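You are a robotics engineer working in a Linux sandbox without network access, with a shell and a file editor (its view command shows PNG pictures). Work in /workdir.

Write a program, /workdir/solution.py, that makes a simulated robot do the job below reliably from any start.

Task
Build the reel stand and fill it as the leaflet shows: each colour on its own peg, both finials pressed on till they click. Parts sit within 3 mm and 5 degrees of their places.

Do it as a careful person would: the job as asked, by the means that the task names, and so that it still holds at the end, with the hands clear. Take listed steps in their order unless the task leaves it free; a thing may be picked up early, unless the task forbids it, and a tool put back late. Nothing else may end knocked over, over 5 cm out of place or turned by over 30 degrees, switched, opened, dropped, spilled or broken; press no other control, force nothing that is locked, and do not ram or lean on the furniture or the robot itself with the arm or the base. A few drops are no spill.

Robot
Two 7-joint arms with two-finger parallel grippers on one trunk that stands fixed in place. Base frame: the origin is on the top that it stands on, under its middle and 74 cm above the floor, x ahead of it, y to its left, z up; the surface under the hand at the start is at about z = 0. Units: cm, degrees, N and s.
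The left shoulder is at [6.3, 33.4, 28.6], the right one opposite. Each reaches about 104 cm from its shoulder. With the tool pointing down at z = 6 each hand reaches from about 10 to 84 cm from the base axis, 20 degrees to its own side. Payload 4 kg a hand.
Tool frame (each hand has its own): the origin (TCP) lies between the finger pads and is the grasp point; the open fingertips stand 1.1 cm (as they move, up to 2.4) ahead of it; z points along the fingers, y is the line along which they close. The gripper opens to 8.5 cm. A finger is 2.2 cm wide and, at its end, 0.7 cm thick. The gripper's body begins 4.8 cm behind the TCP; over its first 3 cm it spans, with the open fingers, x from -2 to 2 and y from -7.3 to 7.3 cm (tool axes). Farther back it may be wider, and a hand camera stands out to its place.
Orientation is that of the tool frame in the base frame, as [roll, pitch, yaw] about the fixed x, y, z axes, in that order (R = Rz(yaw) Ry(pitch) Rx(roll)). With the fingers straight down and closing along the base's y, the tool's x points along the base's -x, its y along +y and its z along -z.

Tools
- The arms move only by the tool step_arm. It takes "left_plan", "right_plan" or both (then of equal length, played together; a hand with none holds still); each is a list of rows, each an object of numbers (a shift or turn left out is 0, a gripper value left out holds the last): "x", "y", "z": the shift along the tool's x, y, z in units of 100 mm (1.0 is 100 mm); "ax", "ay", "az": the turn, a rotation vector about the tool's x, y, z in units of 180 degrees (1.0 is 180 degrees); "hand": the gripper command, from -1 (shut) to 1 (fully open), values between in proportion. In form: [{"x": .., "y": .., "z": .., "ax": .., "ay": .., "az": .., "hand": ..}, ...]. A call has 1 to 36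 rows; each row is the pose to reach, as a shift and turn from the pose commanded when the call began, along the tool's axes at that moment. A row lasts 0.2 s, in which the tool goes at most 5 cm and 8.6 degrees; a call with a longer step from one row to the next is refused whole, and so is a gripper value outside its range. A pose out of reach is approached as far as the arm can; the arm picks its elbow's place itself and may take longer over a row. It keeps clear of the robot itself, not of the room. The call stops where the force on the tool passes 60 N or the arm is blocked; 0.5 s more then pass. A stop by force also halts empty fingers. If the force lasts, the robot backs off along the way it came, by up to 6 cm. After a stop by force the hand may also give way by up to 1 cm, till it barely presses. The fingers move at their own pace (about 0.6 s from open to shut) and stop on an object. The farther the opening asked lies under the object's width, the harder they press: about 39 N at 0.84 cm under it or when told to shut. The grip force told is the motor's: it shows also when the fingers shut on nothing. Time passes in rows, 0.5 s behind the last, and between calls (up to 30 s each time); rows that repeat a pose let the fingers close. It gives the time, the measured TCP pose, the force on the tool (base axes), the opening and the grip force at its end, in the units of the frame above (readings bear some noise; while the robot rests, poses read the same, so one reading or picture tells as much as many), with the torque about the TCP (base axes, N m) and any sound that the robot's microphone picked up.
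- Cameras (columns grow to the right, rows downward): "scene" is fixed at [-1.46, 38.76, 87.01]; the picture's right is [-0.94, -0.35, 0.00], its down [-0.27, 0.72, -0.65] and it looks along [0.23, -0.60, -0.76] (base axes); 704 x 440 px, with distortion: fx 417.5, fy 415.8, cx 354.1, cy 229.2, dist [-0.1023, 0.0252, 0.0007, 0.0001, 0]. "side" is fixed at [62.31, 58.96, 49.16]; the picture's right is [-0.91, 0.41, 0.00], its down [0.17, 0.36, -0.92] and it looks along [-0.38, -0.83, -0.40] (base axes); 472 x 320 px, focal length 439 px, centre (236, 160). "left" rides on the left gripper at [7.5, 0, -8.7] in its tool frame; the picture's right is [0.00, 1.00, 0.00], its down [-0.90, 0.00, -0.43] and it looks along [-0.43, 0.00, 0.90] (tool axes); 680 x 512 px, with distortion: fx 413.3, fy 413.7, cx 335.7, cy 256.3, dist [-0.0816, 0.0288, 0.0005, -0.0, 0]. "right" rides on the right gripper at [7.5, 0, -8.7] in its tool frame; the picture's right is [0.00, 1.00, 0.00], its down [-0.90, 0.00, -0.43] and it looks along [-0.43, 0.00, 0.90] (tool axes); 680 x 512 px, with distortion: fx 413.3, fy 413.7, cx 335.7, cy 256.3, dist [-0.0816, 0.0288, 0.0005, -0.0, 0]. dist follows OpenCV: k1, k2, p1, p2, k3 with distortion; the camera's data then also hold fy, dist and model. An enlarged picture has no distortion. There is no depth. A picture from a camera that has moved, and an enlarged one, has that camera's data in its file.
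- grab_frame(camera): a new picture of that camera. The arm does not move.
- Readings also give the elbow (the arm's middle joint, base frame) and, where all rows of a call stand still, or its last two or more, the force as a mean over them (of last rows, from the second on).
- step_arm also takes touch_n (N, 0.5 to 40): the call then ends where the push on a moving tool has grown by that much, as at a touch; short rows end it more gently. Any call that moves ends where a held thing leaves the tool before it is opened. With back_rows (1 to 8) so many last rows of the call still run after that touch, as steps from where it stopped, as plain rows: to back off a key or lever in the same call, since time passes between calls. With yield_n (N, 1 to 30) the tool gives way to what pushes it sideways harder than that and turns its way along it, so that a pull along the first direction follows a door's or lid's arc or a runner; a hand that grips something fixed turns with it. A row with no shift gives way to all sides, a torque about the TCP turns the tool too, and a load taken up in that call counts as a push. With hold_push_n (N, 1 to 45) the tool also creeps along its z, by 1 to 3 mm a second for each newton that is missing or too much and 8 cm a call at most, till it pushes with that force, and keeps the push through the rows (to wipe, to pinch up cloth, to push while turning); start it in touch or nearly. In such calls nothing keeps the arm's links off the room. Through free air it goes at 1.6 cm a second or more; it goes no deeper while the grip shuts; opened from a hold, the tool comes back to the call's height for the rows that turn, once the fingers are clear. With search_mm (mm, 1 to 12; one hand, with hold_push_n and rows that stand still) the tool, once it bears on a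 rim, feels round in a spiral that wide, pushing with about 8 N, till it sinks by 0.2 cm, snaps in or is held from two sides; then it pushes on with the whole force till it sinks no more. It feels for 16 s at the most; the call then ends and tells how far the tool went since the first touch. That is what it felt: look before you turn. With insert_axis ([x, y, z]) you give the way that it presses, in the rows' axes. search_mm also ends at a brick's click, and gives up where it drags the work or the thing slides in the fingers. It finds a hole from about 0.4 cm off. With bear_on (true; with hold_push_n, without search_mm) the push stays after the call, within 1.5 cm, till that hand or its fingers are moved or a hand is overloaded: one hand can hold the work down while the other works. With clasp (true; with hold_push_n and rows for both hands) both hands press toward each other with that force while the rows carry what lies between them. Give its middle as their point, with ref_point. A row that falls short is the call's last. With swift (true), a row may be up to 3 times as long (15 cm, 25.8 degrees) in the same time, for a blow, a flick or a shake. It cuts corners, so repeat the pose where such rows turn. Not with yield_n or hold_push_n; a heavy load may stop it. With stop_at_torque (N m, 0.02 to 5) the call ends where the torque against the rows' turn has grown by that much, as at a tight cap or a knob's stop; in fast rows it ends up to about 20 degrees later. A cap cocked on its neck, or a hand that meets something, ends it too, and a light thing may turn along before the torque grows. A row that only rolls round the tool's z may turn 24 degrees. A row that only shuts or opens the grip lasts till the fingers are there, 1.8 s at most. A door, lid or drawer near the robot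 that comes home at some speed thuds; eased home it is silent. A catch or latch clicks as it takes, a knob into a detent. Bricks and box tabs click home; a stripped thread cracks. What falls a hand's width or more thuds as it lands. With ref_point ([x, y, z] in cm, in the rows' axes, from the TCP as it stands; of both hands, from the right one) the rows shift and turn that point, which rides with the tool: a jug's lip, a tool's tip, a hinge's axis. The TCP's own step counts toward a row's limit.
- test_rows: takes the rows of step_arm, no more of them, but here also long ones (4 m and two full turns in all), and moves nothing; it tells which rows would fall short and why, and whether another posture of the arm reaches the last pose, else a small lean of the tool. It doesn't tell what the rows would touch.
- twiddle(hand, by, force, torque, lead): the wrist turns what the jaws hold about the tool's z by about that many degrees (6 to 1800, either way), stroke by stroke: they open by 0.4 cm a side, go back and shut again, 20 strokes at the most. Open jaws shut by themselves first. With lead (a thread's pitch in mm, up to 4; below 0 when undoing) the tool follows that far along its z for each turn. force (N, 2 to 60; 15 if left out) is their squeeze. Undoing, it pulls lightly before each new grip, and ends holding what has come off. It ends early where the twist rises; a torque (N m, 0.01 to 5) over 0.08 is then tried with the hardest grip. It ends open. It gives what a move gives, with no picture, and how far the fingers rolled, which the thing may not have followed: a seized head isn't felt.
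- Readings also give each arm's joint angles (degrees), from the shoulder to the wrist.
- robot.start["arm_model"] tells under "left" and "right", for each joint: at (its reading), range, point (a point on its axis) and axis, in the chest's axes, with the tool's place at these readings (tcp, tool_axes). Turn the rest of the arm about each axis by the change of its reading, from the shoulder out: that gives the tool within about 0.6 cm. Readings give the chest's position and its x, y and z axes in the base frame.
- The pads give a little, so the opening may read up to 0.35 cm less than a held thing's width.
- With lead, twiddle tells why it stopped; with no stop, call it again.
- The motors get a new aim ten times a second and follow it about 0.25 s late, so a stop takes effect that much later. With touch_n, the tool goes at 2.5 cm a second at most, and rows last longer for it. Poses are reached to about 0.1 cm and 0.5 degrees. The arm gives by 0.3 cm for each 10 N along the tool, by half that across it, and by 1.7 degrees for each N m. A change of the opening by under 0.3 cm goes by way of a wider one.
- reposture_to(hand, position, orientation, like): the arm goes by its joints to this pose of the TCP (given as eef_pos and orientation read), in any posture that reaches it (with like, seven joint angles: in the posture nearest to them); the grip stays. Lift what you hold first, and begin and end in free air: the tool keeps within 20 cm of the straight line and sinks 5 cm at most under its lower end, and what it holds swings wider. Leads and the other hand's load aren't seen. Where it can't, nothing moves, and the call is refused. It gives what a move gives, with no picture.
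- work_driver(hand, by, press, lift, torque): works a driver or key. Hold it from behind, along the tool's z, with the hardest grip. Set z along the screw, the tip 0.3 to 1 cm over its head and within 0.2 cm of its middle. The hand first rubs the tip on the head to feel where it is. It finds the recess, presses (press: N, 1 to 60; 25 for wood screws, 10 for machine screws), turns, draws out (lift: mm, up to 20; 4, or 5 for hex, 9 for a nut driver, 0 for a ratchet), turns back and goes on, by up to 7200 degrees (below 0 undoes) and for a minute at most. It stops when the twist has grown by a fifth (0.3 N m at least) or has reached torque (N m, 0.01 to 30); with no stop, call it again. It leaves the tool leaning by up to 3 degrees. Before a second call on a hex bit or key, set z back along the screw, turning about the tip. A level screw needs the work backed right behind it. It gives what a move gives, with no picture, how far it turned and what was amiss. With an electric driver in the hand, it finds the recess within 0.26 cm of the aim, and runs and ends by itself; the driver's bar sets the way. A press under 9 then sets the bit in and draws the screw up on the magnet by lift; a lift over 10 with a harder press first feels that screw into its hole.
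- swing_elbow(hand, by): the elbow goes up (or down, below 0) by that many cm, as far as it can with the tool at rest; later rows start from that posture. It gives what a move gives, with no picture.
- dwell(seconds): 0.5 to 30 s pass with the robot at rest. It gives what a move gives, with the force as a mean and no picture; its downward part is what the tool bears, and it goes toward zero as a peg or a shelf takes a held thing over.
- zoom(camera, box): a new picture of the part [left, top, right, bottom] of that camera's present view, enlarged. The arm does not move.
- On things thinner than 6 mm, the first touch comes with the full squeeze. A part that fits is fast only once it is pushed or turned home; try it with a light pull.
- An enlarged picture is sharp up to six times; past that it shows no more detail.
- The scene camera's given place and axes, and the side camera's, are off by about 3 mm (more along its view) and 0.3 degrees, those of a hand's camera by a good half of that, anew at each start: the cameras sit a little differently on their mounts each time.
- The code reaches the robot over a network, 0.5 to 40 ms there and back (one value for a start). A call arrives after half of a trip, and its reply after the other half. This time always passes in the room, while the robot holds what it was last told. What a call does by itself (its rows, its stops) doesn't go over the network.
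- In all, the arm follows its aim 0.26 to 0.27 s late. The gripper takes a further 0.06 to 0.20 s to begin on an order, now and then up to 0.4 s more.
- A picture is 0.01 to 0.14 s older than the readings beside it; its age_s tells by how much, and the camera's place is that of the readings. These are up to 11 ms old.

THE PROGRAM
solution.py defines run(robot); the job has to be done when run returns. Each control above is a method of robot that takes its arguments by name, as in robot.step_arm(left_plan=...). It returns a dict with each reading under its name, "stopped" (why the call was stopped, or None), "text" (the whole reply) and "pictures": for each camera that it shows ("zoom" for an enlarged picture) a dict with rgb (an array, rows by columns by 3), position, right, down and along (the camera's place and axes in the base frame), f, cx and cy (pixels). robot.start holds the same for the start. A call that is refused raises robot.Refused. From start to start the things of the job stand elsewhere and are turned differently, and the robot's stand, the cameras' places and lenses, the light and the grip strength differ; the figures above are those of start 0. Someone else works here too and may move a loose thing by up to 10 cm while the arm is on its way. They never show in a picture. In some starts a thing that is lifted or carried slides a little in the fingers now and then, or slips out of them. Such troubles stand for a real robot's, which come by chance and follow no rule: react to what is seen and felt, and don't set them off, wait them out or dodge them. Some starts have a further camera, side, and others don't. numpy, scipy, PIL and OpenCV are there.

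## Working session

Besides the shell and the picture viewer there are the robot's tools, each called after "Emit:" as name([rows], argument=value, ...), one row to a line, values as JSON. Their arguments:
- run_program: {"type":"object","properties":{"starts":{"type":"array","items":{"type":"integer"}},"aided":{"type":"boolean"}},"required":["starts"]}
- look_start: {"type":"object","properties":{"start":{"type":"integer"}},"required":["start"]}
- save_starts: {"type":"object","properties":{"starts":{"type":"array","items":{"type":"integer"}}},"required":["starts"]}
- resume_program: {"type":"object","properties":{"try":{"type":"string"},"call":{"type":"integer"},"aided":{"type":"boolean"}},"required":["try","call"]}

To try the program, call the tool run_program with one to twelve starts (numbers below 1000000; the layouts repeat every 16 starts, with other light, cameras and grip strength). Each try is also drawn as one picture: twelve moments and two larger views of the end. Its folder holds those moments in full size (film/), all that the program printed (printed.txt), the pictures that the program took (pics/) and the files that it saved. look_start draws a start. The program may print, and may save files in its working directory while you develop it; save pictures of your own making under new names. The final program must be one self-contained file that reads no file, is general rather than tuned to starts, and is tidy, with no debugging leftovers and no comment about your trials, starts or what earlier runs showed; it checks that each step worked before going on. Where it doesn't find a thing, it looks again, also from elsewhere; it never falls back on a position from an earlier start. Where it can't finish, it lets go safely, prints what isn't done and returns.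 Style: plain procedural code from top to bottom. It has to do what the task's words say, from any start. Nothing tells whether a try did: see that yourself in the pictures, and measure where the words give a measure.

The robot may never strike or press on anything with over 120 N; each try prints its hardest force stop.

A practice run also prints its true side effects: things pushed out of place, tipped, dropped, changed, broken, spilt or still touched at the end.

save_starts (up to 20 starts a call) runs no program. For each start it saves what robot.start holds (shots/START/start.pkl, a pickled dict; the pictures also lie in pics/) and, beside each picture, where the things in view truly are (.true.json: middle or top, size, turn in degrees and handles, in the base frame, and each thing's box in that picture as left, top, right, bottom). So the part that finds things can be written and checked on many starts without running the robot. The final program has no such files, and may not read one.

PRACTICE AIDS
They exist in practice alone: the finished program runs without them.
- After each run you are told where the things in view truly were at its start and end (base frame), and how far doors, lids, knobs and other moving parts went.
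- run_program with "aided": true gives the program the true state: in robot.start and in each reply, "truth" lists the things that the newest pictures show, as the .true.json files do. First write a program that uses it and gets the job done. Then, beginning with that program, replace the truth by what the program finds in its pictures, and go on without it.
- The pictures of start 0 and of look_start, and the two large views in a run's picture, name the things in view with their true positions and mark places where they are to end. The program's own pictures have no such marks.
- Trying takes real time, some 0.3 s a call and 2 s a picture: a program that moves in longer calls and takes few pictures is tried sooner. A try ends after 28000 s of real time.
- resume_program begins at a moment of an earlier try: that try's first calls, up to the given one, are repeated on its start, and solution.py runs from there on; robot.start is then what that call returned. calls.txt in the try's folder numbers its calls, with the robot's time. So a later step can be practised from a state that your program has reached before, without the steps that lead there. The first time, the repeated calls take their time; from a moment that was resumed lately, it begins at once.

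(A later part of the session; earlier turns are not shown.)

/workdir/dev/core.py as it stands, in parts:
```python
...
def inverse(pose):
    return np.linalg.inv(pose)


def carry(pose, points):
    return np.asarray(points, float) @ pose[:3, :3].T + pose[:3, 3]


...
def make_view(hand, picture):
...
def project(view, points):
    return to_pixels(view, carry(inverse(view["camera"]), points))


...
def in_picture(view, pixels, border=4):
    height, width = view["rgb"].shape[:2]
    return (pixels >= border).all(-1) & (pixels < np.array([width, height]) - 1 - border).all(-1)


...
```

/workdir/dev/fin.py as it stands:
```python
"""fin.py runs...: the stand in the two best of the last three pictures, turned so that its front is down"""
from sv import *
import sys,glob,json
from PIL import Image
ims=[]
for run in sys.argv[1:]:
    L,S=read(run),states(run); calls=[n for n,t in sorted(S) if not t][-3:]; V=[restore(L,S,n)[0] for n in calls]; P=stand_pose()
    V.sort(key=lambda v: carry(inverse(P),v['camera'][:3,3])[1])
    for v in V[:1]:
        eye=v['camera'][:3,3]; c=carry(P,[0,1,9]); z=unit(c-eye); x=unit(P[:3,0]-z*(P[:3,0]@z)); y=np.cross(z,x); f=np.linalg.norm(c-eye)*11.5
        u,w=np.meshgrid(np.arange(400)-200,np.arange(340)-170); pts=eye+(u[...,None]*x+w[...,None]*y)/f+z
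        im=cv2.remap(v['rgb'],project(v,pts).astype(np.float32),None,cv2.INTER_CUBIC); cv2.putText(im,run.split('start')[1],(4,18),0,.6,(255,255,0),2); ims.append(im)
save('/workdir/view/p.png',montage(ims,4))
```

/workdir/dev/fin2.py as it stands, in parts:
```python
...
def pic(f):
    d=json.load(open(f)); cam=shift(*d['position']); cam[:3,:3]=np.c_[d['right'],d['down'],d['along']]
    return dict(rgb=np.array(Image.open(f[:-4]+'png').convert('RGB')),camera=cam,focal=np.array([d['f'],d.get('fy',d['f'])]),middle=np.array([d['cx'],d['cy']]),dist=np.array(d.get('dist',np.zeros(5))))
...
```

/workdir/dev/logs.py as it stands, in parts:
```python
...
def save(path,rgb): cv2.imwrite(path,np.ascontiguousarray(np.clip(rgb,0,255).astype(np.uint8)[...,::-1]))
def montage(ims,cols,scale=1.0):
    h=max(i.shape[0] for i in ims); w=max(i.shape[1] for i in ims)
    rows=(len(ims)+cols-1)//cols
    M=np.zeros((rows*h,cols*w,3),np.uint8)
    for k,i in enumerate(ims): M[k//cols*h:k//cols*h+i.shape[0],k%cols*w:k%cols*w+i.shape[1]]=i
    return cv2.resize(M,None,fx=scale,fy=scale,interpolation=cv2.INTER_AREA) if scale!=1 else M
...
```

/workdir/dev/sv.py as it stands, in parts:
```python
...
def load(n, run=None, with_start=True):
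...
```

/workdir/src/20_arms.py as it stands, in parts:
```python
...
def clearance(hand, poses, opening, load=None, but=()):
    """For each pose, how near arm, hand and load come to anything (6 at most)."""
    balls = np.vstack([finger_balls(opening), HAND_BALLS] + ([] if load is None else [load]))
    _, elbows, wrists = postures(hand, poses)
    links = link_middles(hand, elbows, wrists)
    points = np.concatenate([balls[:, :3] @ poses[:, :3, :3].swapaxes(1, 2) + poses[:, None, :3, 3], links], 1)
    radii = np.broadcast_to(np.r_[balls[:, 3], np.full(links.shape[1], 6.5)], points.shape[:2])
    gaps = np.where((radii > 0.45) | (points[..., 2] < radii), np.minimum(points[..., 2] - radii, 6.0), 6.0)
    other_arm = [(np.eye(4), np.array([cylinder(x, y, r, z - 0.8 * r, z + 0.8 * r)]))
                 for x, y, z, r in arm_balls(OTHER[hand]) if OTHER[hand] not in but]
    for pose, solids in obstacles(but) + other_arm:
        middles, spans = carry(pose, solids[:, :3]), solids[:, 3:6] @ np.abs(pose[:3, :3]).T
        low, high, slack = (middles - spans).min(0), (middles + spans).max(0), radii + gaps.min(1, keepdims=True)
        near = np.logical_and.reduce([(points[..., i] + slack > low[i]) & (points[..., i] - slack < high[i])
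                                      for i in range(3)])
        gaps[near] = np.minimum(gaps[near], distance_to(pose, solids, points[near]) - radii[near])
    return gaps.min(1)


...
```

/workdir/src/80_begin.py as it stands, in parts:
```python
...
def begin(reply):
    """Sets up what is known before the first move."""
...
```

```bash
cd /workdir; sed -n 1480,1840p solution.py
```

```text
        for rank, spot in enumerate(free_spots(thing, rest, start[:3, 3], 50)):
            plan = plan_move(thing, start, spot, holds)
            merit = -np.inf if plan is None else plan["merit"] - rank / 60 - number
            if merit + 2 * BEST_HOLD <= best_merit:
                continue
            places = [shift(*spot[:2, 3]) @ turn(z=yaw) @ earlier
                      for earlier in rests[:number] for yaw in (0, 90, 180, 270)] or [goal]
            onward = next(filter(None, (plan_move(thing, spot, place, holds) for place in places)), {"merit": -9})
            if merit + onward["merit"] > best_merit:
                best_merit, best = merit + onward["merit"], (spot, plan)
        if best_merit > (-5 if number else -np.inf):
            break
    return best


def widest_opening(hand, pose, width, thing):
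    for extra in (2.4, 1.6, 1.0, 0.7):
        if gaps_above(hand, [pose], width + extra, thing, thing["pose"])[0] > extra / 4:
            break
    return width + extra


# ------------------------------------------------------------------------------------------ taking and placing

# How far over its seat each part first meets what it goes onto, and how far off it a part may seem that is home.
ENTRIES = {"cheek": BASE_TOP - SLOT_FLOOR, "rail": PIN_LENGTH, "reel": PEG_TOP - RAIL_TOP, "bar": PIN_TOP - POST_TOP,
           "finial": PIN_TOP - POST_TOP - BAR_TOP}
LEEWAYS = {"cheek": 0.42, "rail": 0.4, "reel": 0.8, "bar": 0.7, "finial": 1.0}
# A cheek goes into its slot heel first: its height over the rim, its shift along the slot, and its tilt.
CHEEK_ENTRY = ((0.45, -0.25, -2), (-0.1, -0.25, -2), (-0.1, 0.1, -2), (-0.35, 0.06, 0))


def rise(robot, hand, height, pace=2.0, **options):
    return glide(robot, hand, shift(z=height) @ aimed_pose(hand), pace, **options)


def take(robot, thing, plan):
    """Looks at a part from close by, grips it and lifts it. False if the plan has to be made anew."""
    hand, width, arm = plan["hand"], plan["width"], ARMS[plan["hand"]]
    grasp = plan["take_twin"] @ plan["grasp"]
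    planned = thing["pose"] @ grasp
    clear_of_top = carry(thing["pose"], BALLS[thing["kind"]][:, :3])[:, 2].max() + 5 - planned[2, 3]
    if not go(robot, hand, [backed_off(planned, height) for height in (max(HOVER, clear_of_top), HOVER)], width + 2.4):
        thing["failed"].append(plan["key"])
        return False
    see_things([look(robot, hand)], [thing])
    pose = thing["pose"] @ grasp
    moved = np.abs(carry(pose, HAND_BALLS[:, :3]) - carry(planned, HAND_BALLS[:, :3])).max() > 1
    if thing["state"] != "loose" or moved or gaps_above(hand, [pose], width + 0.7, thing, thing["pose"])[0] < 0:
        return False
    above = backed_off(pose, gap_between(aimed_pose(hand), planned))
    follow(robot, hand, paced([aimed_pose(hand), above], 0.5) + [above], widest_opening(hand, pose, width, thing))
    if not glide(robot, hand, backed_off(pose, 0.3), 1.0, touch_n=5)["stopped"]:
        settle(robot, hand, pose)
        set_opening(robot, hand, 0)
        if -0.6 < arm["opening"] - width < 0.2:
            thing.update(clicked=False, in_hand=inverse(hand_pose(hand)) @ thing["pose"] @ plan["take_twin"])
            if learn_load(look(robot, hand), thing) or len(thing["failed"]) > 1:
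                thing["state"], arm["holds"] = "held", thing
                rise(robot, hand, 5)
                return True
        set_opening(robot, hand, max(arm["opening"], width) + 0.8)
    thing["failed"].append(plan["key"])
    glide(robot, hand, above)
    see_things([look(robot, hand)], [thing])
    return False


def release(robot, hand, width, state):
    """Lets the held part go where it stands, and lifts the hand off it."""
    arm = ARMS[hand]
    thing, arm["holds"] = arm["holds"], None
    thing.update(state=state, pose=hand_pose(hand) @ thing["in_hand"])
    set_opening(robot, hand, min(widest_opening(hand, hand_pose(hand), width, thing), width + 1.6))
    glide(robot, hand, backed_off(aimed_pose(hand), HOVER))


def set_down(robot, plan, spot):
    """Puts the held part on a free spot of the table. False if there is no way there."""
    hand, thing = plan["hand"], ARMS[plan["hand"]]["holds"]
    place = spot @ plan["give_twin"]
    if not go(robot, hand, [shift(z=5) @ place @ inverse(thing["in_hand"])]):
        return False
    see_load(look(robot, hand))
    settle(robot, hand, shift(z=4) @ place @ inverse(thing["in_hand"]))
    if not rise(robot, hand, -3.4, 1.0, touch_n=3)["stopped"]:
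        rise(robot, hand, -1.4, 0.2, touch_n=3)
    release(robot, hand, plan["width"], "loose")
    thing.update(pose=spot, failed=[])
    see_things([look(robot, hand)], [thing])
    return True


def put_away(robot, plan):
    """Puts the held part on a near free spot, or else on whatever is under it."""
    hand, thing = plan["hand"], ARMS[plan["hand"]]["holds"]
    holds = [(spot, *best_hold(hand, spot, inverse(thing["in_hand"]), plan["width"] + 1.6, thing))
             for rest in RESTS[thing["kind"]] for spot in free_spots(thing, rest, hand_pose(hand)[:3, 3], 60)]
    for spot, _, twin in [hold for hold in holds if hold[1] > 0.8][:6]:
        if set_down(robot, dict(plan, give_twin=twin), spot):
            return
    rise(robot, hand, -hand_pose(hand)[2, 3], 0.5, touch_n=3)
    release(robot, hand, plan["width"], "lost")


def seat_pose(step):
    """Where a step's part belongs, by where the parts that carry it were last seen."""
    places = [under["thing"]["pose"] @ inverse(under["seat"]) @ step["seat"] for under in step["on"]]
    left, right = carry(places[0], [-SLOT_X, 0, 0]), carry(places[-1], [SLOT_X, 0, 0])
    return shift(*(left + right) / 2) @ turn(z=bearing(*(right - left)[:2]))


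def over_seat(step, plan, height, lean=np.eye(4)):
    """The tool's pose that holds the part this high over its seat, and off it by the lean."""
    return (shift(z=height) @ seat_pose(step) @ lean @ plan["give_twin"]
            @ inverse(ARMS[plan["hand"]]["holds"]["in_hand"]))


def heights_left(step, plan):
    """How far the held part stands over its seat, where that is least and where it is most."""
    points = BALLS[step["kind"]][:, :3]
    held = hand_pose(plan["hand"]) @ ARMS[plan["hand"]]["holds"]["in_hand"]
    heights = (carry(held, points) - carry(seat_pose(step) @ plan["give_twin"], points))[:, 2]
    return heights.min(), heights.max()


def feel_for_hole(robot, hand):
    """Bears lightly straight down and feels around till the held part sinks."""
    pose = aimed_pose(hand)
    follow(robot, hand, [pose] * 8, hold_push_n=8, search_mm=3, insert_axis=(-pose[2, :3]).tolist())
    ARMS[hand]["aim"] = ARMS[hand]["reading"]


def lower_home(robot, step, plan, attempt):
    """Lowers the held part from just over its seat, harder where it sticks. True if it goes home."""
    hand, kind, entry = plan["hand"], step["kind"], ENTRIES[step["kind"]]
    thing, may_feel = ARMS[hand]["holds"], kind in ROUND or attempt > 1
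    for height, along, tilt in CHEEK_ENTRY if kind == "cheek" else ((0.15, 0, 0), (-0.2, 0, 0)):
        lean = shift(y=along + 0.12 * (attempt % 3) * (along > 0)) @ turn(x=tilt)
        settle(robot, hand, over_seat(step, plan, entry + height, lean))
    for force in (7, 14, 22, 30) if kind == "finial" else (4, 8, 14):
        rise(robot, hand, -heights_left(step, plan)[0] - 0.3 - force / 33, 0.25, touch_n=force)
        seen, (least, most) = see_load(look(robot, hand)), heights_left(step, plan)
        if thing["clicked"] if kind == "finial" else seen and most < 0.4:
            return True
        on_rim = least > entry - 0.45
        if not seen or most - least > 0.45 or on_rim and not may_feel:
            return False
        if on_rim:
            feel_for_hole(robot, hand)
            may_feel = False
    return most < 0.2


def insert(robot, step, plan):
    """Carries the held part over its seat and lowers it home. False if that fails."""
    hand, entry = plan["hand"], ENTRIES[step["kind"]]
    hover, carriers = entry + 3 if step["kind"] in ROUND else HOVER, [under["thing"] for under in step["on"]]
    for attempt in range(6):
        if not go(robot, hand, [over_seat(step, plan, hover)]):
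            return False
        view = look(robot, hand)
        if not see_load(view):
            return False
        if not see_stand(view, 0.5, carriers):
            view = look_over(robot, [hand], patch(*stand_pose()[:2, 3], 15), 130 * attempt)
            if view is not None:
                see_stand(view)
        elif gap_between(hand_pose(hand), over_seat(step, plan, hover)) < 0.8:
            glide(robot, hand, over_seat(step, plan, entry + 1.2), 1.5)
            settle(robot, hand, over_seat(step, plan, entry + 0.7))
            view = look(robot, hand)
            if (see_load(view) and see_stand(view, 0.06, carriers)
                    and gap_between(hand_pose(hand), over_seat(step, plan, entry + 0.7)) < 0.8
                    and lower_home(robot, step, plan, attempt)):
                return True
            rise(robot, hand, hover - heights_left(step, plan)[0], 1.0)
    return False


def seated(view, step):
    """Whether the view shows the step's part home on its seat."""
    thing, kind, pose = step["thing"], step["kind"], seat_pose(step)
    spread = (0.04, 0.04, 0.5, 2 * (kind == "cheek"), 2 * (kind in ("rail", "bar")), 0)
    motion, _, share, _ = fit_parts([view], [(kind, pose)], bodies([thing]), pose, spread, (0.5, 0.25, 0.1))
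    points = carry(pose, BALLS[kind][:, :3])
    proud = (carry(motion, points) - points)[:, 2].max()
    return share > 0.45 and proud < LEEWAYS[kind]


# ------------------------------------------------------------------------------------------ the job


def begin(reply):
    """Sets up what is known before the first move."""
    THINGS[:] = [{"kind": kind, "state": "lost", "pose": shift(30), "tint": None, "failed": [], "searches": 0,
                  "clicked": False} for kind, count in COUNTS.items() for _ in range(count)]
    for hand in SIDES:
        ARMS[hand] = {"bias": np.zeros(3), "offset": np.zeros(3), "mount": np.eye(4), "holds": None, "parked": False}
    note(reply)
    for arm in ARMS.values():
        arm["aim"] = arm["reading"]
    WORLD.update(walls=[], bounds=[], left_end=150, unknown=[(np.eye(4), np.array([box(15, 80, -150, 150, -50, 29)]))],
                 first={hand: make_view(hand, reply["pictures"][hand]) for hand in SIDES})


def leaflet_steps():
    """The leaflet's steps in their order, each with its seat in the stand's frame and the steps that it rests on."""
    def step(name, kind, seat, on):
        return {"name": name, "kind": kind, "seat": seat, "on": on, "thing": None, "moves": 0}

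    base = dict(step("base", "base", np.eye(4), []), thing=THINGS[0])
    cheeks = [step(f"{side} cheek", "cheek", shift(-sign * SLOT_X, 0, SLOT_FLOOR), [base])
              for side, sign in SIDES.items()]
    rails = [step(f"{row} rail", "rail", shift(0, y, SLOT_FLOOR + z), cheeks)
             for row, (y, z) in zip(("top", "middle", "bottom"), STEPS)]
    reels = [step(f"{colour} reel", "reel", rails[i // 4]["seat"] @ shift(PEGS_X[i % 4], 0, RAIL_TOP), [rails[i // 4]])
             for i, colour in enumerate(TINTS)]
    bar = step("top bar", "bar", shift(0, POST_Y, SLOT_FLOOR + POST_TOP), cheeks)
    finials = [step(f"{side} finial", "finial", cheek["seat"] @ shift(0, POST_Y, POST_TOP + BAR_TOP), [cheek])
               for side, cheek in zip(SIDES, cheeks)]
    return cheeks + rails[::-1] + reels + [bar] + finials


def candidates(step):
    """The loose parts that can serve for a step; those that have fallen go before the others."""
    things = things_of(step["kind"], "loose")
    if step["kind"] == "reel":
        reels = [reel for reel in things_of("reel") if reel["tint"] is not None]
        costs = np.array([[((reel["tint"] - tint) ** 2).sum() for reel in reels] for tint in TINTS.values()])
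        things = [reels[j] for i, j in zip(*linear_sum_assignment(costs))
                  if step["name"].startswith(list(TINTS)[i]) and reels[j]["state"] == "loose"]
    return [thing for thing in things if not upright(thing["pose"])] or things


def choose(step, goal):
    """The part that is best taken to this goal, and the plan for it (None if it needs a new grip on the way)."""
    plans = [(thing, plan_move(thing, thing["pose"], goal, {}) if upright(thing["pose"]) else None)
             for thing in candidates(step)]
    return max(plans, key=lambda pair: -99 if pair[1] is None else pair[1]["merit"], default=(None, None))


def choose_front(steps):
    """The base is the same both ways round: its front is the side toward the robot, unless that cramps the arms."""
    options = []
    for pose in (stand_pose(), stand_pose() @ turn(z=180)):
        before = [dict(thing) for thing in THINGS]
        merit = 2 * pose[0, 1]
        for step in steps:
            thing, plan = choose(step, pose @ step["seat"])
            merit += -3 if plan is None else plan["merit"]
            if thing is not None:
                thing.update(state="placed", pose=pose @ step["seat"])
        for thing, saved in zip(THINGS, before):
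            thing.update(saved)
        options.append((merit, pose))
    THINGS[0].update(state="placed", pose=max(options, key=lambda option: option[0])[1])


def neighbours(thing):
    """The loose parts that lie close to this one, the closest first."""
    balls = carried_balls(thing["pose"], BALLS[thing["kind"]])
    gaps = [((distance_to(other["pose"], SOLIDS[other["kind"]], balls[:, :3]) - balls[:, 3]).min(), other)
            for other in THINGS[2:] if other["state"] == "loose" and other is not thing]
    return [other for gap, other in sorted(gaps, key=lambda pair: pair[0]) if gap < 2.8]


def rearrange(robot, thing, goal):
    """Puts a part where it can be gripped better, or moves away one that hems it in. False if neither can be done."""
    for one in [thing] + neighbours(thing):
        spot, plan = plan_stopover(one, goal if one is thing else one["pose"])
        if plan is not None:
            if take(robot, one, plan) and not set_down(robot, plan, spot):
                put_away(robot, plan)
            return True
    tried, thing["failed"] = thing["failed"], []
    return bool(tried)


def advance(robot, step):
    """Makes the next move toward having a step's part on its seat. False if there is none to make."""
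    for thing in THINGS[2:]:
        if thing["state"] == "lost" and thing["searches"] < (1 if candidates(step) else 2):
            thing["searches"] += 1
            search(robot, [thing], thing["pose"][:3, 3] + 2 * (thing["searches"] - 1), [])
            return True
    seat, kind = seat_pose(step), step["kind"]
    for thing in candidates(step):
        if misfit(kind, thing["pose"], seat) < LEEWAYS[kind] and (thing["clicked"] or kind != "finial"):
            step["thing"] = thing
            thing.update(state="placed", pose=seat)
            return True
    thing, plan = choose(step, seat)
    if plan is None:
        return thing is not None and rearrange(robot, thing, seat)
    if not take(robot, thing, plan):
        return True
    if not insert(robot, step, plan):
        put_away(robot, plan)
        thing["failed"].append(plan["key"])
        return True
    release(robot, plan["hand"], plan["width"], "placed")
    step["thing"] = thing
    thing.update(pose=seat_pose(step), clicked=True)
    view = look(robot, plan["hand"])
    if not (see_stand(view) and seated(view, step)):
        thing["state"] = "lost"
    return True


def check_all(robot):
    """Looks at the finished stand from three sides for parts that have left their seats since they were put there."""
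    views = []
    for heading in (90, -30, -150):
        view = look_over(robot, ARMS, patch(*stand_pose()[:2, 3], 9, 15), heading, None, views)
        if view is not None and see_stand(view):
            views.append(view)
    if len(views) > 1:
        see_things(views, [], stand_pose()[:3, 3])


def undone(steps):
    """The steps whose parts aren't on their seats, or no longer are."""
    for step in steps:
        if step["thing"] is not None and step["thing"]["state"] != "placed":
            step["thing"] = None
    return [step for step in steps if step["thing"] is None]


def build(robot, steps):
    """Works on the first step that isn't done, till there is none or it gets no further."""
    while undone(steps):
        step = undone(steps)[0]
        step["moves"] += 1
        try:
            if step["moves"] > 36 or not advance(robot, step):
                return
        except Slipped as slip:
            hand = slip.args[0]
            print(f"A part slipped out of the {hand} hand at the step: {step['name']}.")
            set_opening(robot, hand, 2.0)
            glide(robot, hand, backed_off(aimed_pose(hand), 12), 1.5)


def run(robot):
    """Finds the kit, follows the leaflet step by step, checks the whole, and takes the hands away."""
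    begin(robot.start)
    steps = leaflet_steps()
    if survey(robot):
        choose_front(steps)
        build(robot, steps)
    if not undone(steps):
        check_all(robot)
        build(robot, steps)
    for hand in ARMS:
        park(robot, hand)
    left = ", ".join(step["name"] for step in undone(steps))
    print(f"Not done: {left}." if left else "The reel stand is built and filled.")
```

```bash
cd /workdir; ls dev | head -120; cat dev/ed.py; cat dev/build.py; cat dev/fin2.py; ls runs/020_start31011; ls runs/020_start31011/pics | grep png | awk -F_ '$1>=880' | tr '\n' ' '
```

```text
both.sh
build.py
cal3.pkl
collect.py
core.py
e1.py
e2.py
e3.py
e4.py
e5.py
e6.py
e7.py
ed.py
fin.py
fin2.py
found0.pkl
found1.pkl
found10.pkl
found11.pkl
found12.pkl
found13.pkl
found14.pkl
found15.pkl
found2.pkl
found3.pkl
found4.pkl
found5.pkl
found6.pkl
found7.pkl
found8.pkl
found9.pkl
hv.py
kin_test.py
lib0.py
lib1.py
load14.pkl
load15.pkl
logs.py
lt.py
mkload.py
mock.py
mont.py
ov.py
pv.py
shapefit.py
sol_016.py
src_016
src_018
src_019
src_020
src_ctx6
st.py
sv.py
t1.py
t10.py
t11.py
t12.py
t13.py
t14.py
t15.py
t16.py
t17.py
t18.py
t19.py
t2.py
t20.py
t21.py
t22.py
t23.py
t24.py
t25.py
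t26.py
t27.py
t28.py
t29.py
t3.py
t30.py
t31.py
t32.py
t33.py
t34.py
t35.py
t36.py
t37.py
t38.py
t39.py
t4.py
t40.py
t41.py
t42.py
t43.py
t44.py
t45.py
t46.py
t47.py
t48.py
t49.py
t5.py
t50.py
t51.py
t52.py
t53.py
t54.py
t55.py
t56.py
t57.py
t58.py
t59.py
t6.py
t7.py
t8.py
t9.py
tr.py
tt.py
vis0.py
wrap.py
x_fin.py
x_inject.py
x_survey.py
import re
def sub(name,old,new,count=1):
    import glob; path=glob.glob('/workdir/src/%s*'%name)[0]
    s=open(path).read(); assert old in s,(path,old); open(path,'w').write(s.replace(old,new,count))
def setdef(new,after=None):
    """replace (or add after another) top-level functions by name"""
    import glob
    for block in re.split(r'\n\n\n(?=def )',new.strip('\n')):
        name=re.match(r'def (\w+)',block).group(1); done=False
        for target,keep in ((name,False),(after,True)):
            for path in sorted(glob.glob('/workdir/src/*.py')):
                s=open(path).read(); m=re.search(r'^def %s\(.*?(?=\n\n\n|\n*\Z)'%target,s,re.S|re.M)
                if m and not done:
                    open(path,'w').write(s[:m.start()]+(m.group(0)+'\n\n\n' if keep else '')+block+s[m.end():]); done=True
        assert done,name
        after=name
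def deldef(name):
    import glob
    for path in sorted(glob.glob('/workdir/src/*.py')):
        s=open(path).read(); t=re.sub(r'^def %s\(.*?(\n\n\n|\n*\Z)'%name,'',s,flags=re.S|re.M)
        if t!=s: open(path,'w').write(t); return
    assert 0,name
"""build.py [final | extra.py]: src/*.py -> core.py and solution.py"""
import glob,sys,re
src='\n\n\n'.join(open(f).read().strip('\n') for f in sorted(glob.glob('/workdir/src/*.py')))+'\n'
open('/workdir/dev/core.py','w').write(src+"\ndef dbg(*a):\n    if VERBOSE: print('  #',*['%.2f' % v if isinstance(v, float) else v for v in a])\nVERBOSE=True\n")
if sys.argv[1:]==['final']:
    src=re.sub(r'^ *dbg\(.*\n','',src,flags=re.M)
else:
    src+=''.join(open(f).read() for f in sys.argv[1:])+open('/workdir/dev/wrap.py').read()
compile(src,'solution.py','exec')
open('/workdir/solution.py','w').write(src)
"""fin2.py runs...: like fin.py, for runs of the final build (no log)"""
from sv import *
import sys,glob,json
from PIL import Image
ims=[]
def pic(f):
    d=json.load(open(f)); cam=shift(*d['position']); cam[:3,:3]=np.c_[d['right'],d['down'],d['along']]
    return dict(rgb=np.array(Image.open(f[:-4]+'png').convert('RGB')),camera=cam,focal=np.array([d['f'],d.get('fy',d['f'])]),middle=np.array([d['cx'],d['cy']]),dist=np.array(d.get('dist',np.zeros(5))))
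if __name__=='__main__':
  for run in sys.argv[1:]:
    s=int(run.split('start')[1])
    b=[t for f in glob.glob(f'../shots/{s%16}/pics/*.true.json') for t in json.load(open(f))['things'] if 'stand base' in t['name']][0]
    P=shift(*b['centre'][:2])@turn(z=b['yaw']+180*(s%16 in (0,4,7,13)))
    F=sorted(glob.glob(f'../runs/{run}/pics/*.json'),key=lambda f:int(f.split('/')[-1].split('_')[0]))[-3:]
    v=min(map(pic,F),key=lambda v: carry(inverse(P),v['camera'][:3,3])[1])
    eye=v['camera'][:3,3]; c=carry(P,[0,1,9]); z=unit(c-eye); x=unit(P[:3,0]-z*(P[:3,0]@z)); y=np.cross(z,x); f=np.linalg.norm(c-eye)*11.5
    u,w=np.meshgrid(np.arange(400)-200,np.arange(340)-170); pts=eye+(u[...,None]*x+w[...,None]*y)/f+z
    im=cv2.remap(v['rgb'],project(v,pts).astype(np.float32),None,cv2.INTER_CUBIC); cv2.putText(im,str(s),(4,18),0,.6,(255,255,0),2); ims.append(im)
  save('/workdir/view/p.png',montage(ims,4))
calls.txt
film
film.png
pics
printed.txt
solution.py
1002_right.png 1008_right.png 1017_right.png 1023_right.png 1035_right.png 1053_left.png 1062_left.png 1084_right.png 1104_left.png 1124_right.png 1135_right.png 1140_right.png 1151_right.png 1157_right.png 1168_right.png 1172_right.png 1177_right.png 1182_right.png 1186_right.png 1194_right.png 1201_right.png 1208_right.png 1219_right.png 1241_left.png 1249_left.png 1271_right.png 1282_right.png 1301_left.png 1307_left.png 1326_right.png 1330_right.png 1338_right.png 1344_right.png 1349_right.png 1356_right.png 1362_right.png 1370_right.png 1377_right.png 1406_left.png 1414_left.png 1437_right.png 1444_right.png 1464_left.png 1488_right.png 1494_right.png 1504_right.png 1511_right.png 1520_right.png 1526_right.png 1533_right.png 1537_right.png 1542_right.png 1546_right.png 1565_left.png 1573_left.png 1579_left.png 883_right.png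 889_right.png 905_right.png 912_right.png 933_left.png 957_right.png 977_left.png 983_left.png 
```

```bash
cd /workdir; cat runs/020_start31011/printed.txt; sed -n 875,915p runs/020_start31011/calls.txt | cut -c1-220; cat runs/020_start31011/pics/905_right.json
```

```text
A part slipped out of the right hand at the step: left finial.
The reel stand is built and filled.
875 1268.5 s reposture_to
876 1269.8 s reposture_to
877 1271.0 s reposture_to
878 1272.2 s reposture_to
879 1273.4 s reposture_to
880 1274.7 s reposture_to
881 1276.2 s reposture_to
882 1277.4 s reposture_to
883 1279.6 s reposture_to
884 1281.1 s reposture_to
885 1282.5 s reposture_to
886 1283.9 s reposture_to
887 1284.7 s step_arm
888 1285.9 s reposture_to
889 1287.2 s reposture_to
890 1288.6 s reposture_to
891 1289.8 s reposture_to
892 1291.2 s reposture_to
893 1292.5 s reposture_to
894 1293.3 s reposture_to
895 1294.4 s dwell
896 1294.4 s grab_frame
897 1295.5 s step_arm
898 1296.7 s reposture_to
899 1298.0 s reposture_to
900 1299.3 s reposture_to
901 1300.6 s reposture_to
902 1302.0 s reposture_to
903 1303.7 s reposture_to
904 1305.2 s reposture_to
905 1306.0 s step_arm
906 1307.3 s reposture_to
907 1308.7 s reposture_to
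908 1310.2 s reposture_to
909 1312.3 s reposture_to
910 1313.7 s reposture_to
911 1315.0 s reposture_to
912 1316.3 s reposture_to
913 1317.7 s reposture_to
914 1318.8 s reposture_to
915 1319.8 s dwell
{"position": [43.56, -13.58, 47.89], "right": [1.0, -0.0021, 0.0027], "down": [-0.0027, -0.9641, 0.2654], "along": [0.002, -0.2654, -0.9641], "f": 413.3, "cx": 335.7, "cy": 256.3, "fy": 413.7, "dist": [-0.0816, 0.0288, 0.0005, -0.0, 0], "model": "radial", "age_s": 0.048}
```

```bash
cd /workdir/dev; cat sv.py; cat wrap.py | head -80; cat x_fin.py | head -60; cat x_inject.py | head -60; cat t59.py
```

```text
from logs import *
import core
from core import *
import time
np.set_printoptions(precision=2,suppress=True,linewidth=200)
def load(n, run=None, with_start=True):
    L=read(run or survey_run(n)); st=dec(L[0][2]); begin(st)
    views=[make_view(h,st['pictures'][h]) for h in SIDES] if with_start else []
    truth={t['name']:t for t in st.get('truth',[])}
    for nm,kw,r in L[1:]:
        if not isinstance(r,dict): continue
        if 'time' in r and 'left_eef_pos' in r: note(r)
        for t in r.get('truth') or []: truth[t['name']]=t
        if nm=='grab_frame': views.append(make_view(kw['camera'],dec(r)['pictures'][kw['camera']]))
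    return views,truth
def draw(view,parts,scale=1,others=()):
    im=cv2.resize(view['rgb'],None,fx=scale,fy=scale,interpolation=cv2.INTER_CUBIC)
    for kind,pose in parts:
        e=shown_edges(view,kind,pose,[(p,SOLIDS[k]) for k,p in parts if p is not pose]+list(others))
        if not len(e): continue
        px=to_pixels(view,edge_points(e,inverse(view['camera'])@pose)[0])
        for u,v in (px+0.5)*scale-0.5: cv2.circle(im,(int(round(u)),int(round(v))),int(scale>1.6),(0,255,255),-1)
    return im
def all_views(run):
    L=read(run); st=dec(L[0][2]); begin(st); views=[]
    for k,(nm,kw,r) in enumerate(L):
        if not isinstance(r,dict) or k==0: continue
        if 'left_eef_pos' in r: note(r)
        if nm in('grab_frame','zoom'):
            v=make_view(kw['camera'],list(dec(r)['pictures'].values())[0]); v['call']=k; views.append(v)
    return views
def found(n):
    views,truth=load(n)
    th,room,cal=pickle.load(open('/workdir/dev/found%d.pkl'%n,'rb'))
    THINGS[:]=th; WORLD.update(room)
    for h in cal: ARMS[h].update(offset=cal[h][0],mount=cal[h][1])
    for v in views: calibrated(v)
    return views,truth
def states(run):
    f=open('/workdir/runs/%s/states.pkl'%run,'rb'); out={}
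    while True:
        try: s=pickle.load(f)
        except EOFError: return out
        out[s[0],s[1]]=pickle.dumps(s[2:])
def restore(L,S,n,tag=''):
    """state just after picture n was taken; gives the view and the callers' step/plan"""
    th,ar,w,loc=pickle.loads(S[n,tag]); THINGS[:]=th; ARMS.update(ar); WORLD.update(w)
    for v in WORLD['first'].values(): v['rgb']=np.zeros((512,680,3),np.uint8)
    if L[n][0]!='grab_frame': return None,loc
    h=L[n][1]['camera']; view=make_view(h,dec(L[n][2])['pictures'][h]); ARMS[h]['bias']=ARMS[h]['reading'][:3,3]-view['tool'][:3,3]
    return view,loc
def draw_hits(view,kind,pose,others,scale=2.5,gain=3,gamma=.7,pad=14):
    e=shown_edges(view,kind,pose,others); P=inverse(view['camera'])@pose; pt=edge_points(e,P)[0]; px=to_pixels(view,pt); a,nn,st=find_edges(view,e,P,2.5)
    im=cv2.resize((255*(view['rgb']/255.)**gamma).astype(np.uint8),None,fx=scale,fy=scale,interpolation=cv2.INTER_CUBIC)
    for p,q,s in zip(px,a,st):
        A=tuple(np.round((p+.5)*scale-.5).astype(int).tolist()); B=tuple(np.round((p+gain*(q-p)+.5)*scale-.5).astype(int).tolist())
        if s<.5: cv2.circle(im,A,2,(0,0,255),-1)
        else: cv2.line(im,A,B,(0,255,0) if np.linalg.norm(p-q)<1 else (255,0,0),1); cv2.circle(im,A,1,(255,255,0),-1)
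    lo=np.maximum((px.min(0)-pad)*scale,0).astype(int); hi=((px.max(0)+pad)*scale).astype(int)
    return im[lo[1]:hi[1],lo[0]:hi[0]]
def row(ims):
    h=max(i.shape[0] for i in ims); return np.hstack([np.pad(i,((0,h-i.shape[0]),(0,4),(0,0))) for i in ims])


# ---- practice wrapper (not part of the final program)
import pickle as _pickle, time as _time, sys as _sys
_run = run
class _Rec:
    def __init__(s, robot):
        s.r = robot; s.start = robot.start; s.Refused = robot.Refused; s.n = 0
        s.f = open('log.pkl', 'wb'); s.t = open('trace.txt', 'w'); s.put('start', {}, robot.start)
    def put(s, name, kw, r):
        q = r
        if isinstance(r, dict):
            q = dict(r); q['pictures'] = {c: dict(p, rgb=cv2.imencode('.png', p['rgb'])[1]) for c, p in r['pictures'].items()}
        _pickle.dump((name, kw, q), s.f); s.f.flush()
    def __getattr__(s, name):
        def call(**kw):
            s.n += 1
            who = '/'.join(_sys._getframe(i).f_code.co_name for i in (3, 2, 1))
            try: r = getattr(s.r, name)(**kw)
            except s.r.Refused as e:
                s.put(name, kw, str(e)); s.t.write('%d %s %s REFUSED %s\n' % (s.n, who, name, e)); raise
            s.put(name, kw, r)
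            if name == 'grab_frame': _snap()
            h = kw.get('hand') or kw.get('camera') or ('left' if 'left_plan' in kw else 'right' if 'right_plan' in kw else s.__dict__.get('h', 'left')); s.h = h
            if 'time' in r:
                extra = [l for l in r['text'].split('\n') if not l.startswith(('left', 'right', 'chest', 'time'))]
                s.t.write('%d t%.0f %s %s p%s F%s w%.2f g%.0f J%s %s %s\n' % (s.n, r['time'], who, h[0], r[h+'_eef_pos'], r[h+'_wrist_force'], r[h+'_grip_width'], r[h+'_grip_force'], [round(v) for v in r[h+'_joint angles']], r['stopped'] or '', extra or ''))
            else: s.t.write('%d %s %s %s\n' % (s.n, who, name, h[0]))
            s.t.flush()
            return r
        return call
def run(robot):
    global _REC
    np.set_printoptions(precision=2, suppress=True, linewidth=200)
    _REC = _Rec(robot); t = _time.time(); c = _time.process_time()
    try: _run(_REC)
    finally: print('real %.0f s, cpu %.0f s' % (_time.time()-t, _time.process_time()-c))
def dbg(*a):
    if a[0] == 'STEP': _snap('step')
    _REC.t.write('   # ' + ' '.join('%.2f' % v if isinstance(v, float) else str(v) for v in a) + '\n'); _REC.t.flush()
def _snap(tag=''):
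    f = _sys._getframe(); loc = {}
    while f:
        for k in ('steps', 'step', 'plan'):
            if k in f.f_locals and k not in loc: loc[k] = f.f_locals[k]
        f = f.f_back
    W = dict(WORLD, first={h: dict(v, rgb=None, edges=None) for h, v in WORLD['first'].items()})
    with open('states.pkl', 'ab') as o: _pickle.dump((_REC.n, tag, THINGS, ARMS, W, loc), o)
def run(robot):
    begin(robot.start)
    h='right'
    F=np.array([59.7,-58.1,0])
    d=np.array([np.cos(np.radians(-140)),np.sin(np.radians(-140)),0])
    for dx,z,pt in ((-2,10,20),(2,9,0),(8,8.5,-15)):
        T=tool_pose(F+dx*d+[0,0,z],-140,pt)
        if travel(robot,h,T):
            settle(robot,h,T)
            v=look(robot,h)
            look_closer(robot,v,F+np.array([[-1.2,-1.2,0],[1.2,1.2,3.],[1.2,1.2,0],[-1.2,-1.2,3.]]))
        else: print('no way')


# ---- practice only: lets parts fall on purpose to test the recovery
_take, _settle = take, settle
_INJ = {'count': -1, 'rng': None, 'done': 0}
CHANCE = {'cheek': .45, 'rail': .35, 'reel': .17, 'bar': .6, 'finial': .45}
def take(robot, thing, plan):
    if _INJ['rng'] is None: _INJ['rng'] = np.random.default_rng(int(robot.start['pictures']['left']['rgb'].sum()))
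    _INJ['count'] = -1
    ok = _take(robot, thing, plan)
    if ok and not thing.get('dropped') and _INJ['rng'].random() < CHANCE[thing['kind']]: _INJ['count'] = int(_INJ['rng'].integers(0, 5))
    return ok
def settle(robot, hand, goal, swing=60):
    import sys
    thing = ARMS[hand]['holds']
    if thing is not None and _INJ['count'] >= 0 and sys._getframe(1).f_code.co_name == '<genexpr>':
        _INJ['count'] -= 1
        if _INJ['count'] < 0:
            thing['dropped'] = True
            a = aimed_pose(hand); n = max(4, int(gap_between(a, goal) / 1.5), int(np.linalg.norm(turn_of(inverse(a) @ goal)) / 6) + 1)
            dbg('DROP', thing['kind'], (a @ thing['in_hand'])[:3, 3])
            follow(robot, hand, [blend(a, goal, (i + 1) / n) for i in range(n)], min(ARMS[hand]['opening'] + 1.2, 8.5))
            set_opening(robot, hand, 0)
    return _settle(robot, hand, goal, swing)
from sv import *
import json,glob
core.VERBOSE=False
ims=[]
for run in ['016_start112','016_start116','017_start121','017_start122']:
    L,S=read(run),states(run); first=min(n for n,t in S if t); v,loc=restore(L,S,first,'step')
    s=int(run[-3:])%16
    b=[t for f in glob.glob(f'../shots/{s}/pics/*.true.json') for t in json.load(open(f))['things'] if 'stand base' in t['name']][0]
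    P=stand_pose().copy()
    if abs(wrap(bearing(*P[:2,0])-b['yaw']))>90: P=P@turn(z=180)
    best={}
    u=np.arange(-13.3,13.3,1/15)
    faces={'top':(np.stack(np.broadcast_arrays(u[None],np.arange(10.3,-10.3,-1/15)[:,None],1.8),-1),[0,0,1]),
      'front':(np.stack(np.broadcast_arrays(u[None],-9.7,np.arange(2.6,-.8,-1/15)[:,None]),-1),[0,-1,0]),
      'back':(np.stack(np.broadcast_arrays(-u[None],9.7,np.arange(2.6,-.8,-1/15)[:,None]),-1),[0,1,0])}
    for n,t in sorted(S):
        if t: continue
        v,_=restore(L,S,n)
        for k,(pts,nr) in faces.items():
            W=carry(P,pts); c=W[::8,::8].reshape(-1,3); d=v['camera'][:3,3]-c.mean(0)
            sc=in_sight(v,c,bodies([THINGS[0]])).mean()**4*(unit(d)@P[:3,:3]@nr)/np.linalg.norm(d)
            if sc>best.get(k,(0,))[0]: best[k]=(sc,cv2.remap(v['rgb'],project(v,W).astype(np.float32),None,cv2.INTER_CUBIC))
    ims.append(np.vstack([best[k][1] for k in ('back','top','front')]))
save('/workdir/view/p.png',montage(ims,4))
```

```bash
cd /workdir/dev; cat > t60.py <<'E'
from fin2 import *
run='../runs/020_start31011/pics/'
F=sorted(glob.glob(run+'*.json'),key=lambda f:int(f.split('/')[-1].split('_')[0]))
F=[f for f in F if int(f.split('/')[-1].split('_')[0])>=883]
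ims=[]
for f in F:
    v=pic(f); n=f.split('/')[-1][:-5]
    if v['camera'][2,3]>36: continue
    im=cv2.resize(v['rgb'],(340,256),interpolation=cv2.INTER_AREA); cv2.putText(im,n,(4,18),0,.6,(255,255,0),2); ims.append(im)
print(len(ims))
save('/workdir/view/p.png',montage(ims,5))
E
python3 t60.py
```

```text
24
```

View /workdir/view/p.png

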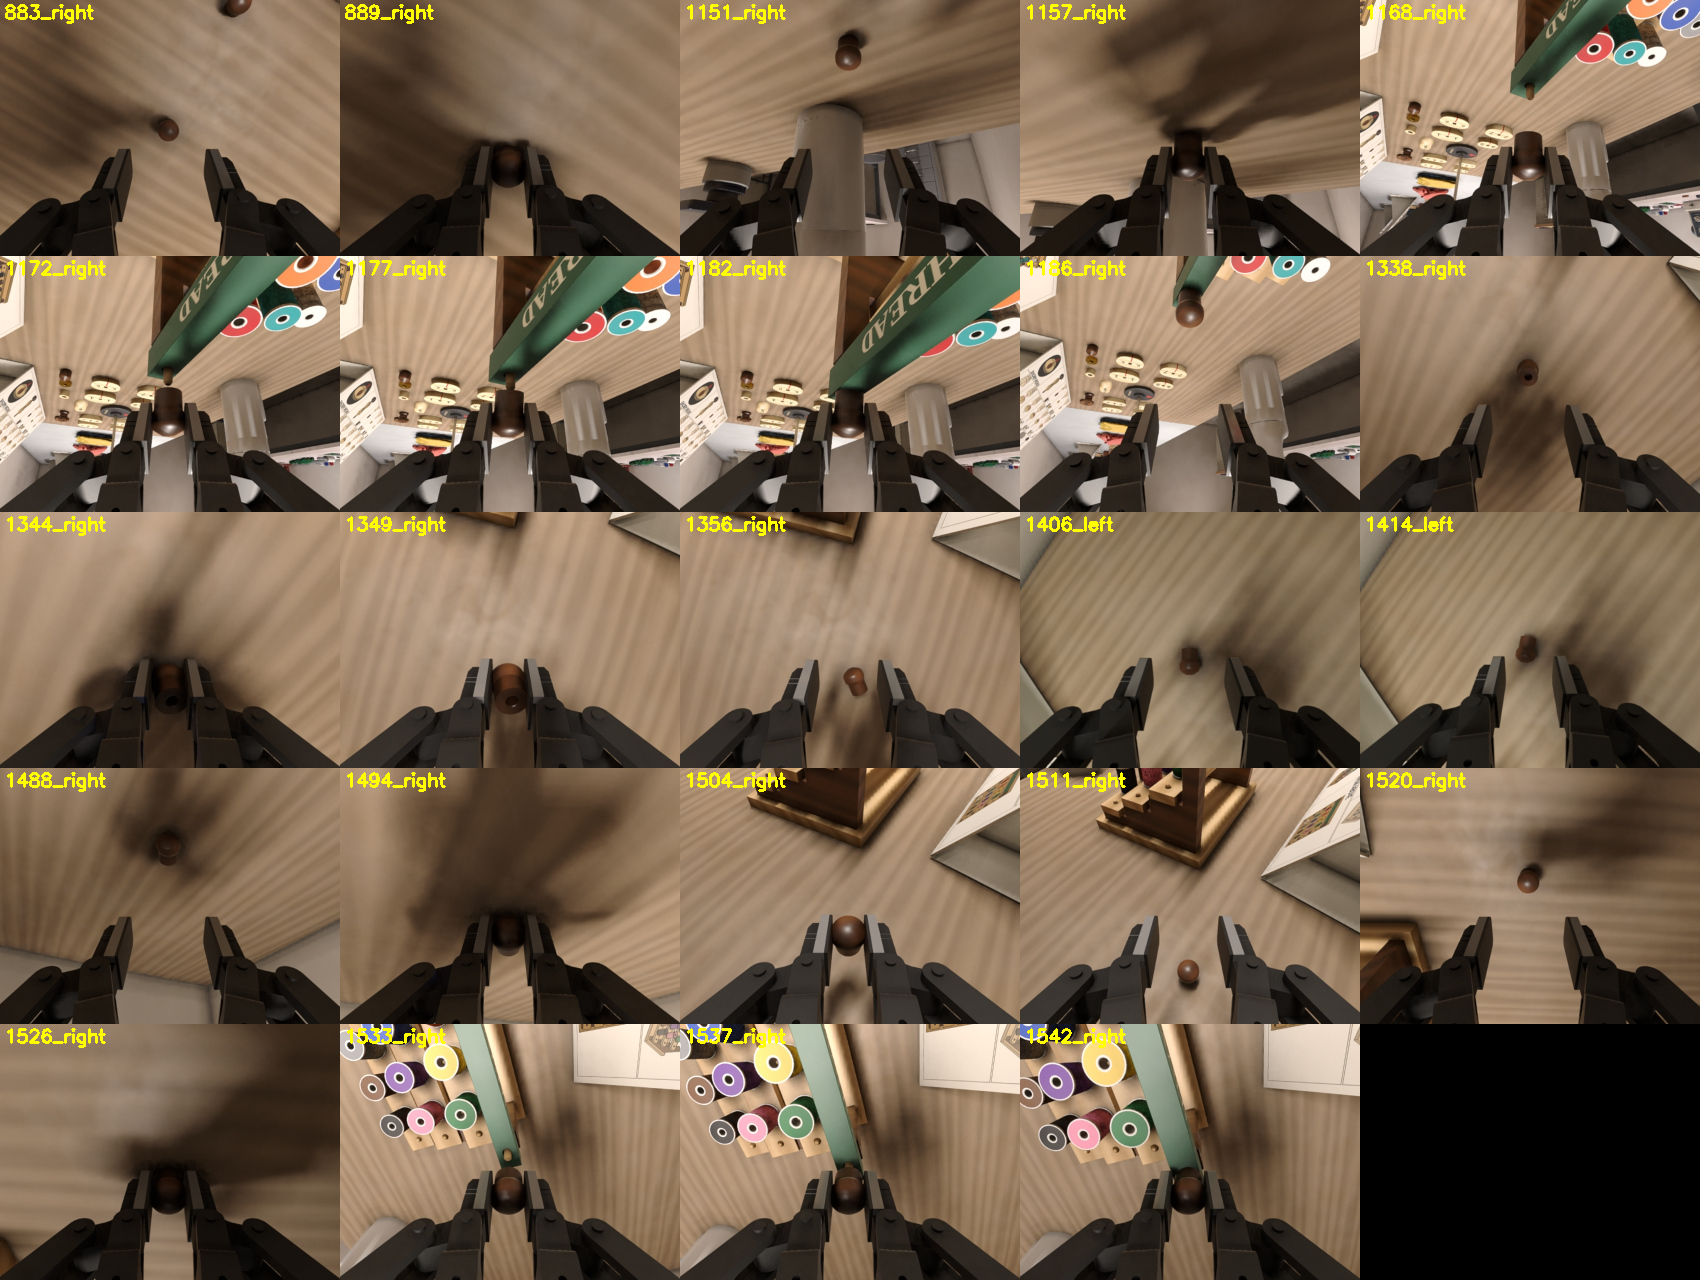

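```bash
cd /workdir/dev; cat > t61.py <<'E'
from fin2 import *
core.VERBOSE=False
run='../runs/020_start31011/pics/'
st=pickle.load(open('../shots/3/start.pkl','rb')); begin(st)
def mk(n):
    d=json.load(open(run+n+'.json')); d['rgb']=np.array(Image.open(run+n+'.png').convert('RGB'))
    v=make_view(n.split('_')[1],d); v['other_arm']=np.zeros((0,4)); return v
F=sorted(glob.glob(run+'*.json'),key=lambda f:int(f.split('/')[-1].split('_')[0]))
N=[f.split('/')[-1][:-5] for f in F if int(f.split('/')[-1].split('_')[0])>=900]
ims=[]
for n in N:
    v=mk(n); p=project(v,np.array([[42,-24,1.]]))[0]
    if not in_picture(v,p,10) or carry(inverse(v['camera']),[42,-24,1.])[2]<0: continue
    eye=v['camera'][:3,3]; u,w=np.meshgrid(np.linspace(8,-8,200),np.linspace(8,-8,200)); pts=np.stack([42+w,-24+u,0*u+1.1],-1)
    im=cv2.remap(v['rgb'],project(v,pts).astype(np.float32),None,cv2.INTER_CUBIC); cv2.putText(im,n,(4,14),0,.5,(255,255,0),1); ims.append(im)
save('/workdir/view/p.png',montage(ims,7))
E
python3 t61.py
```

```text
(no output)
```

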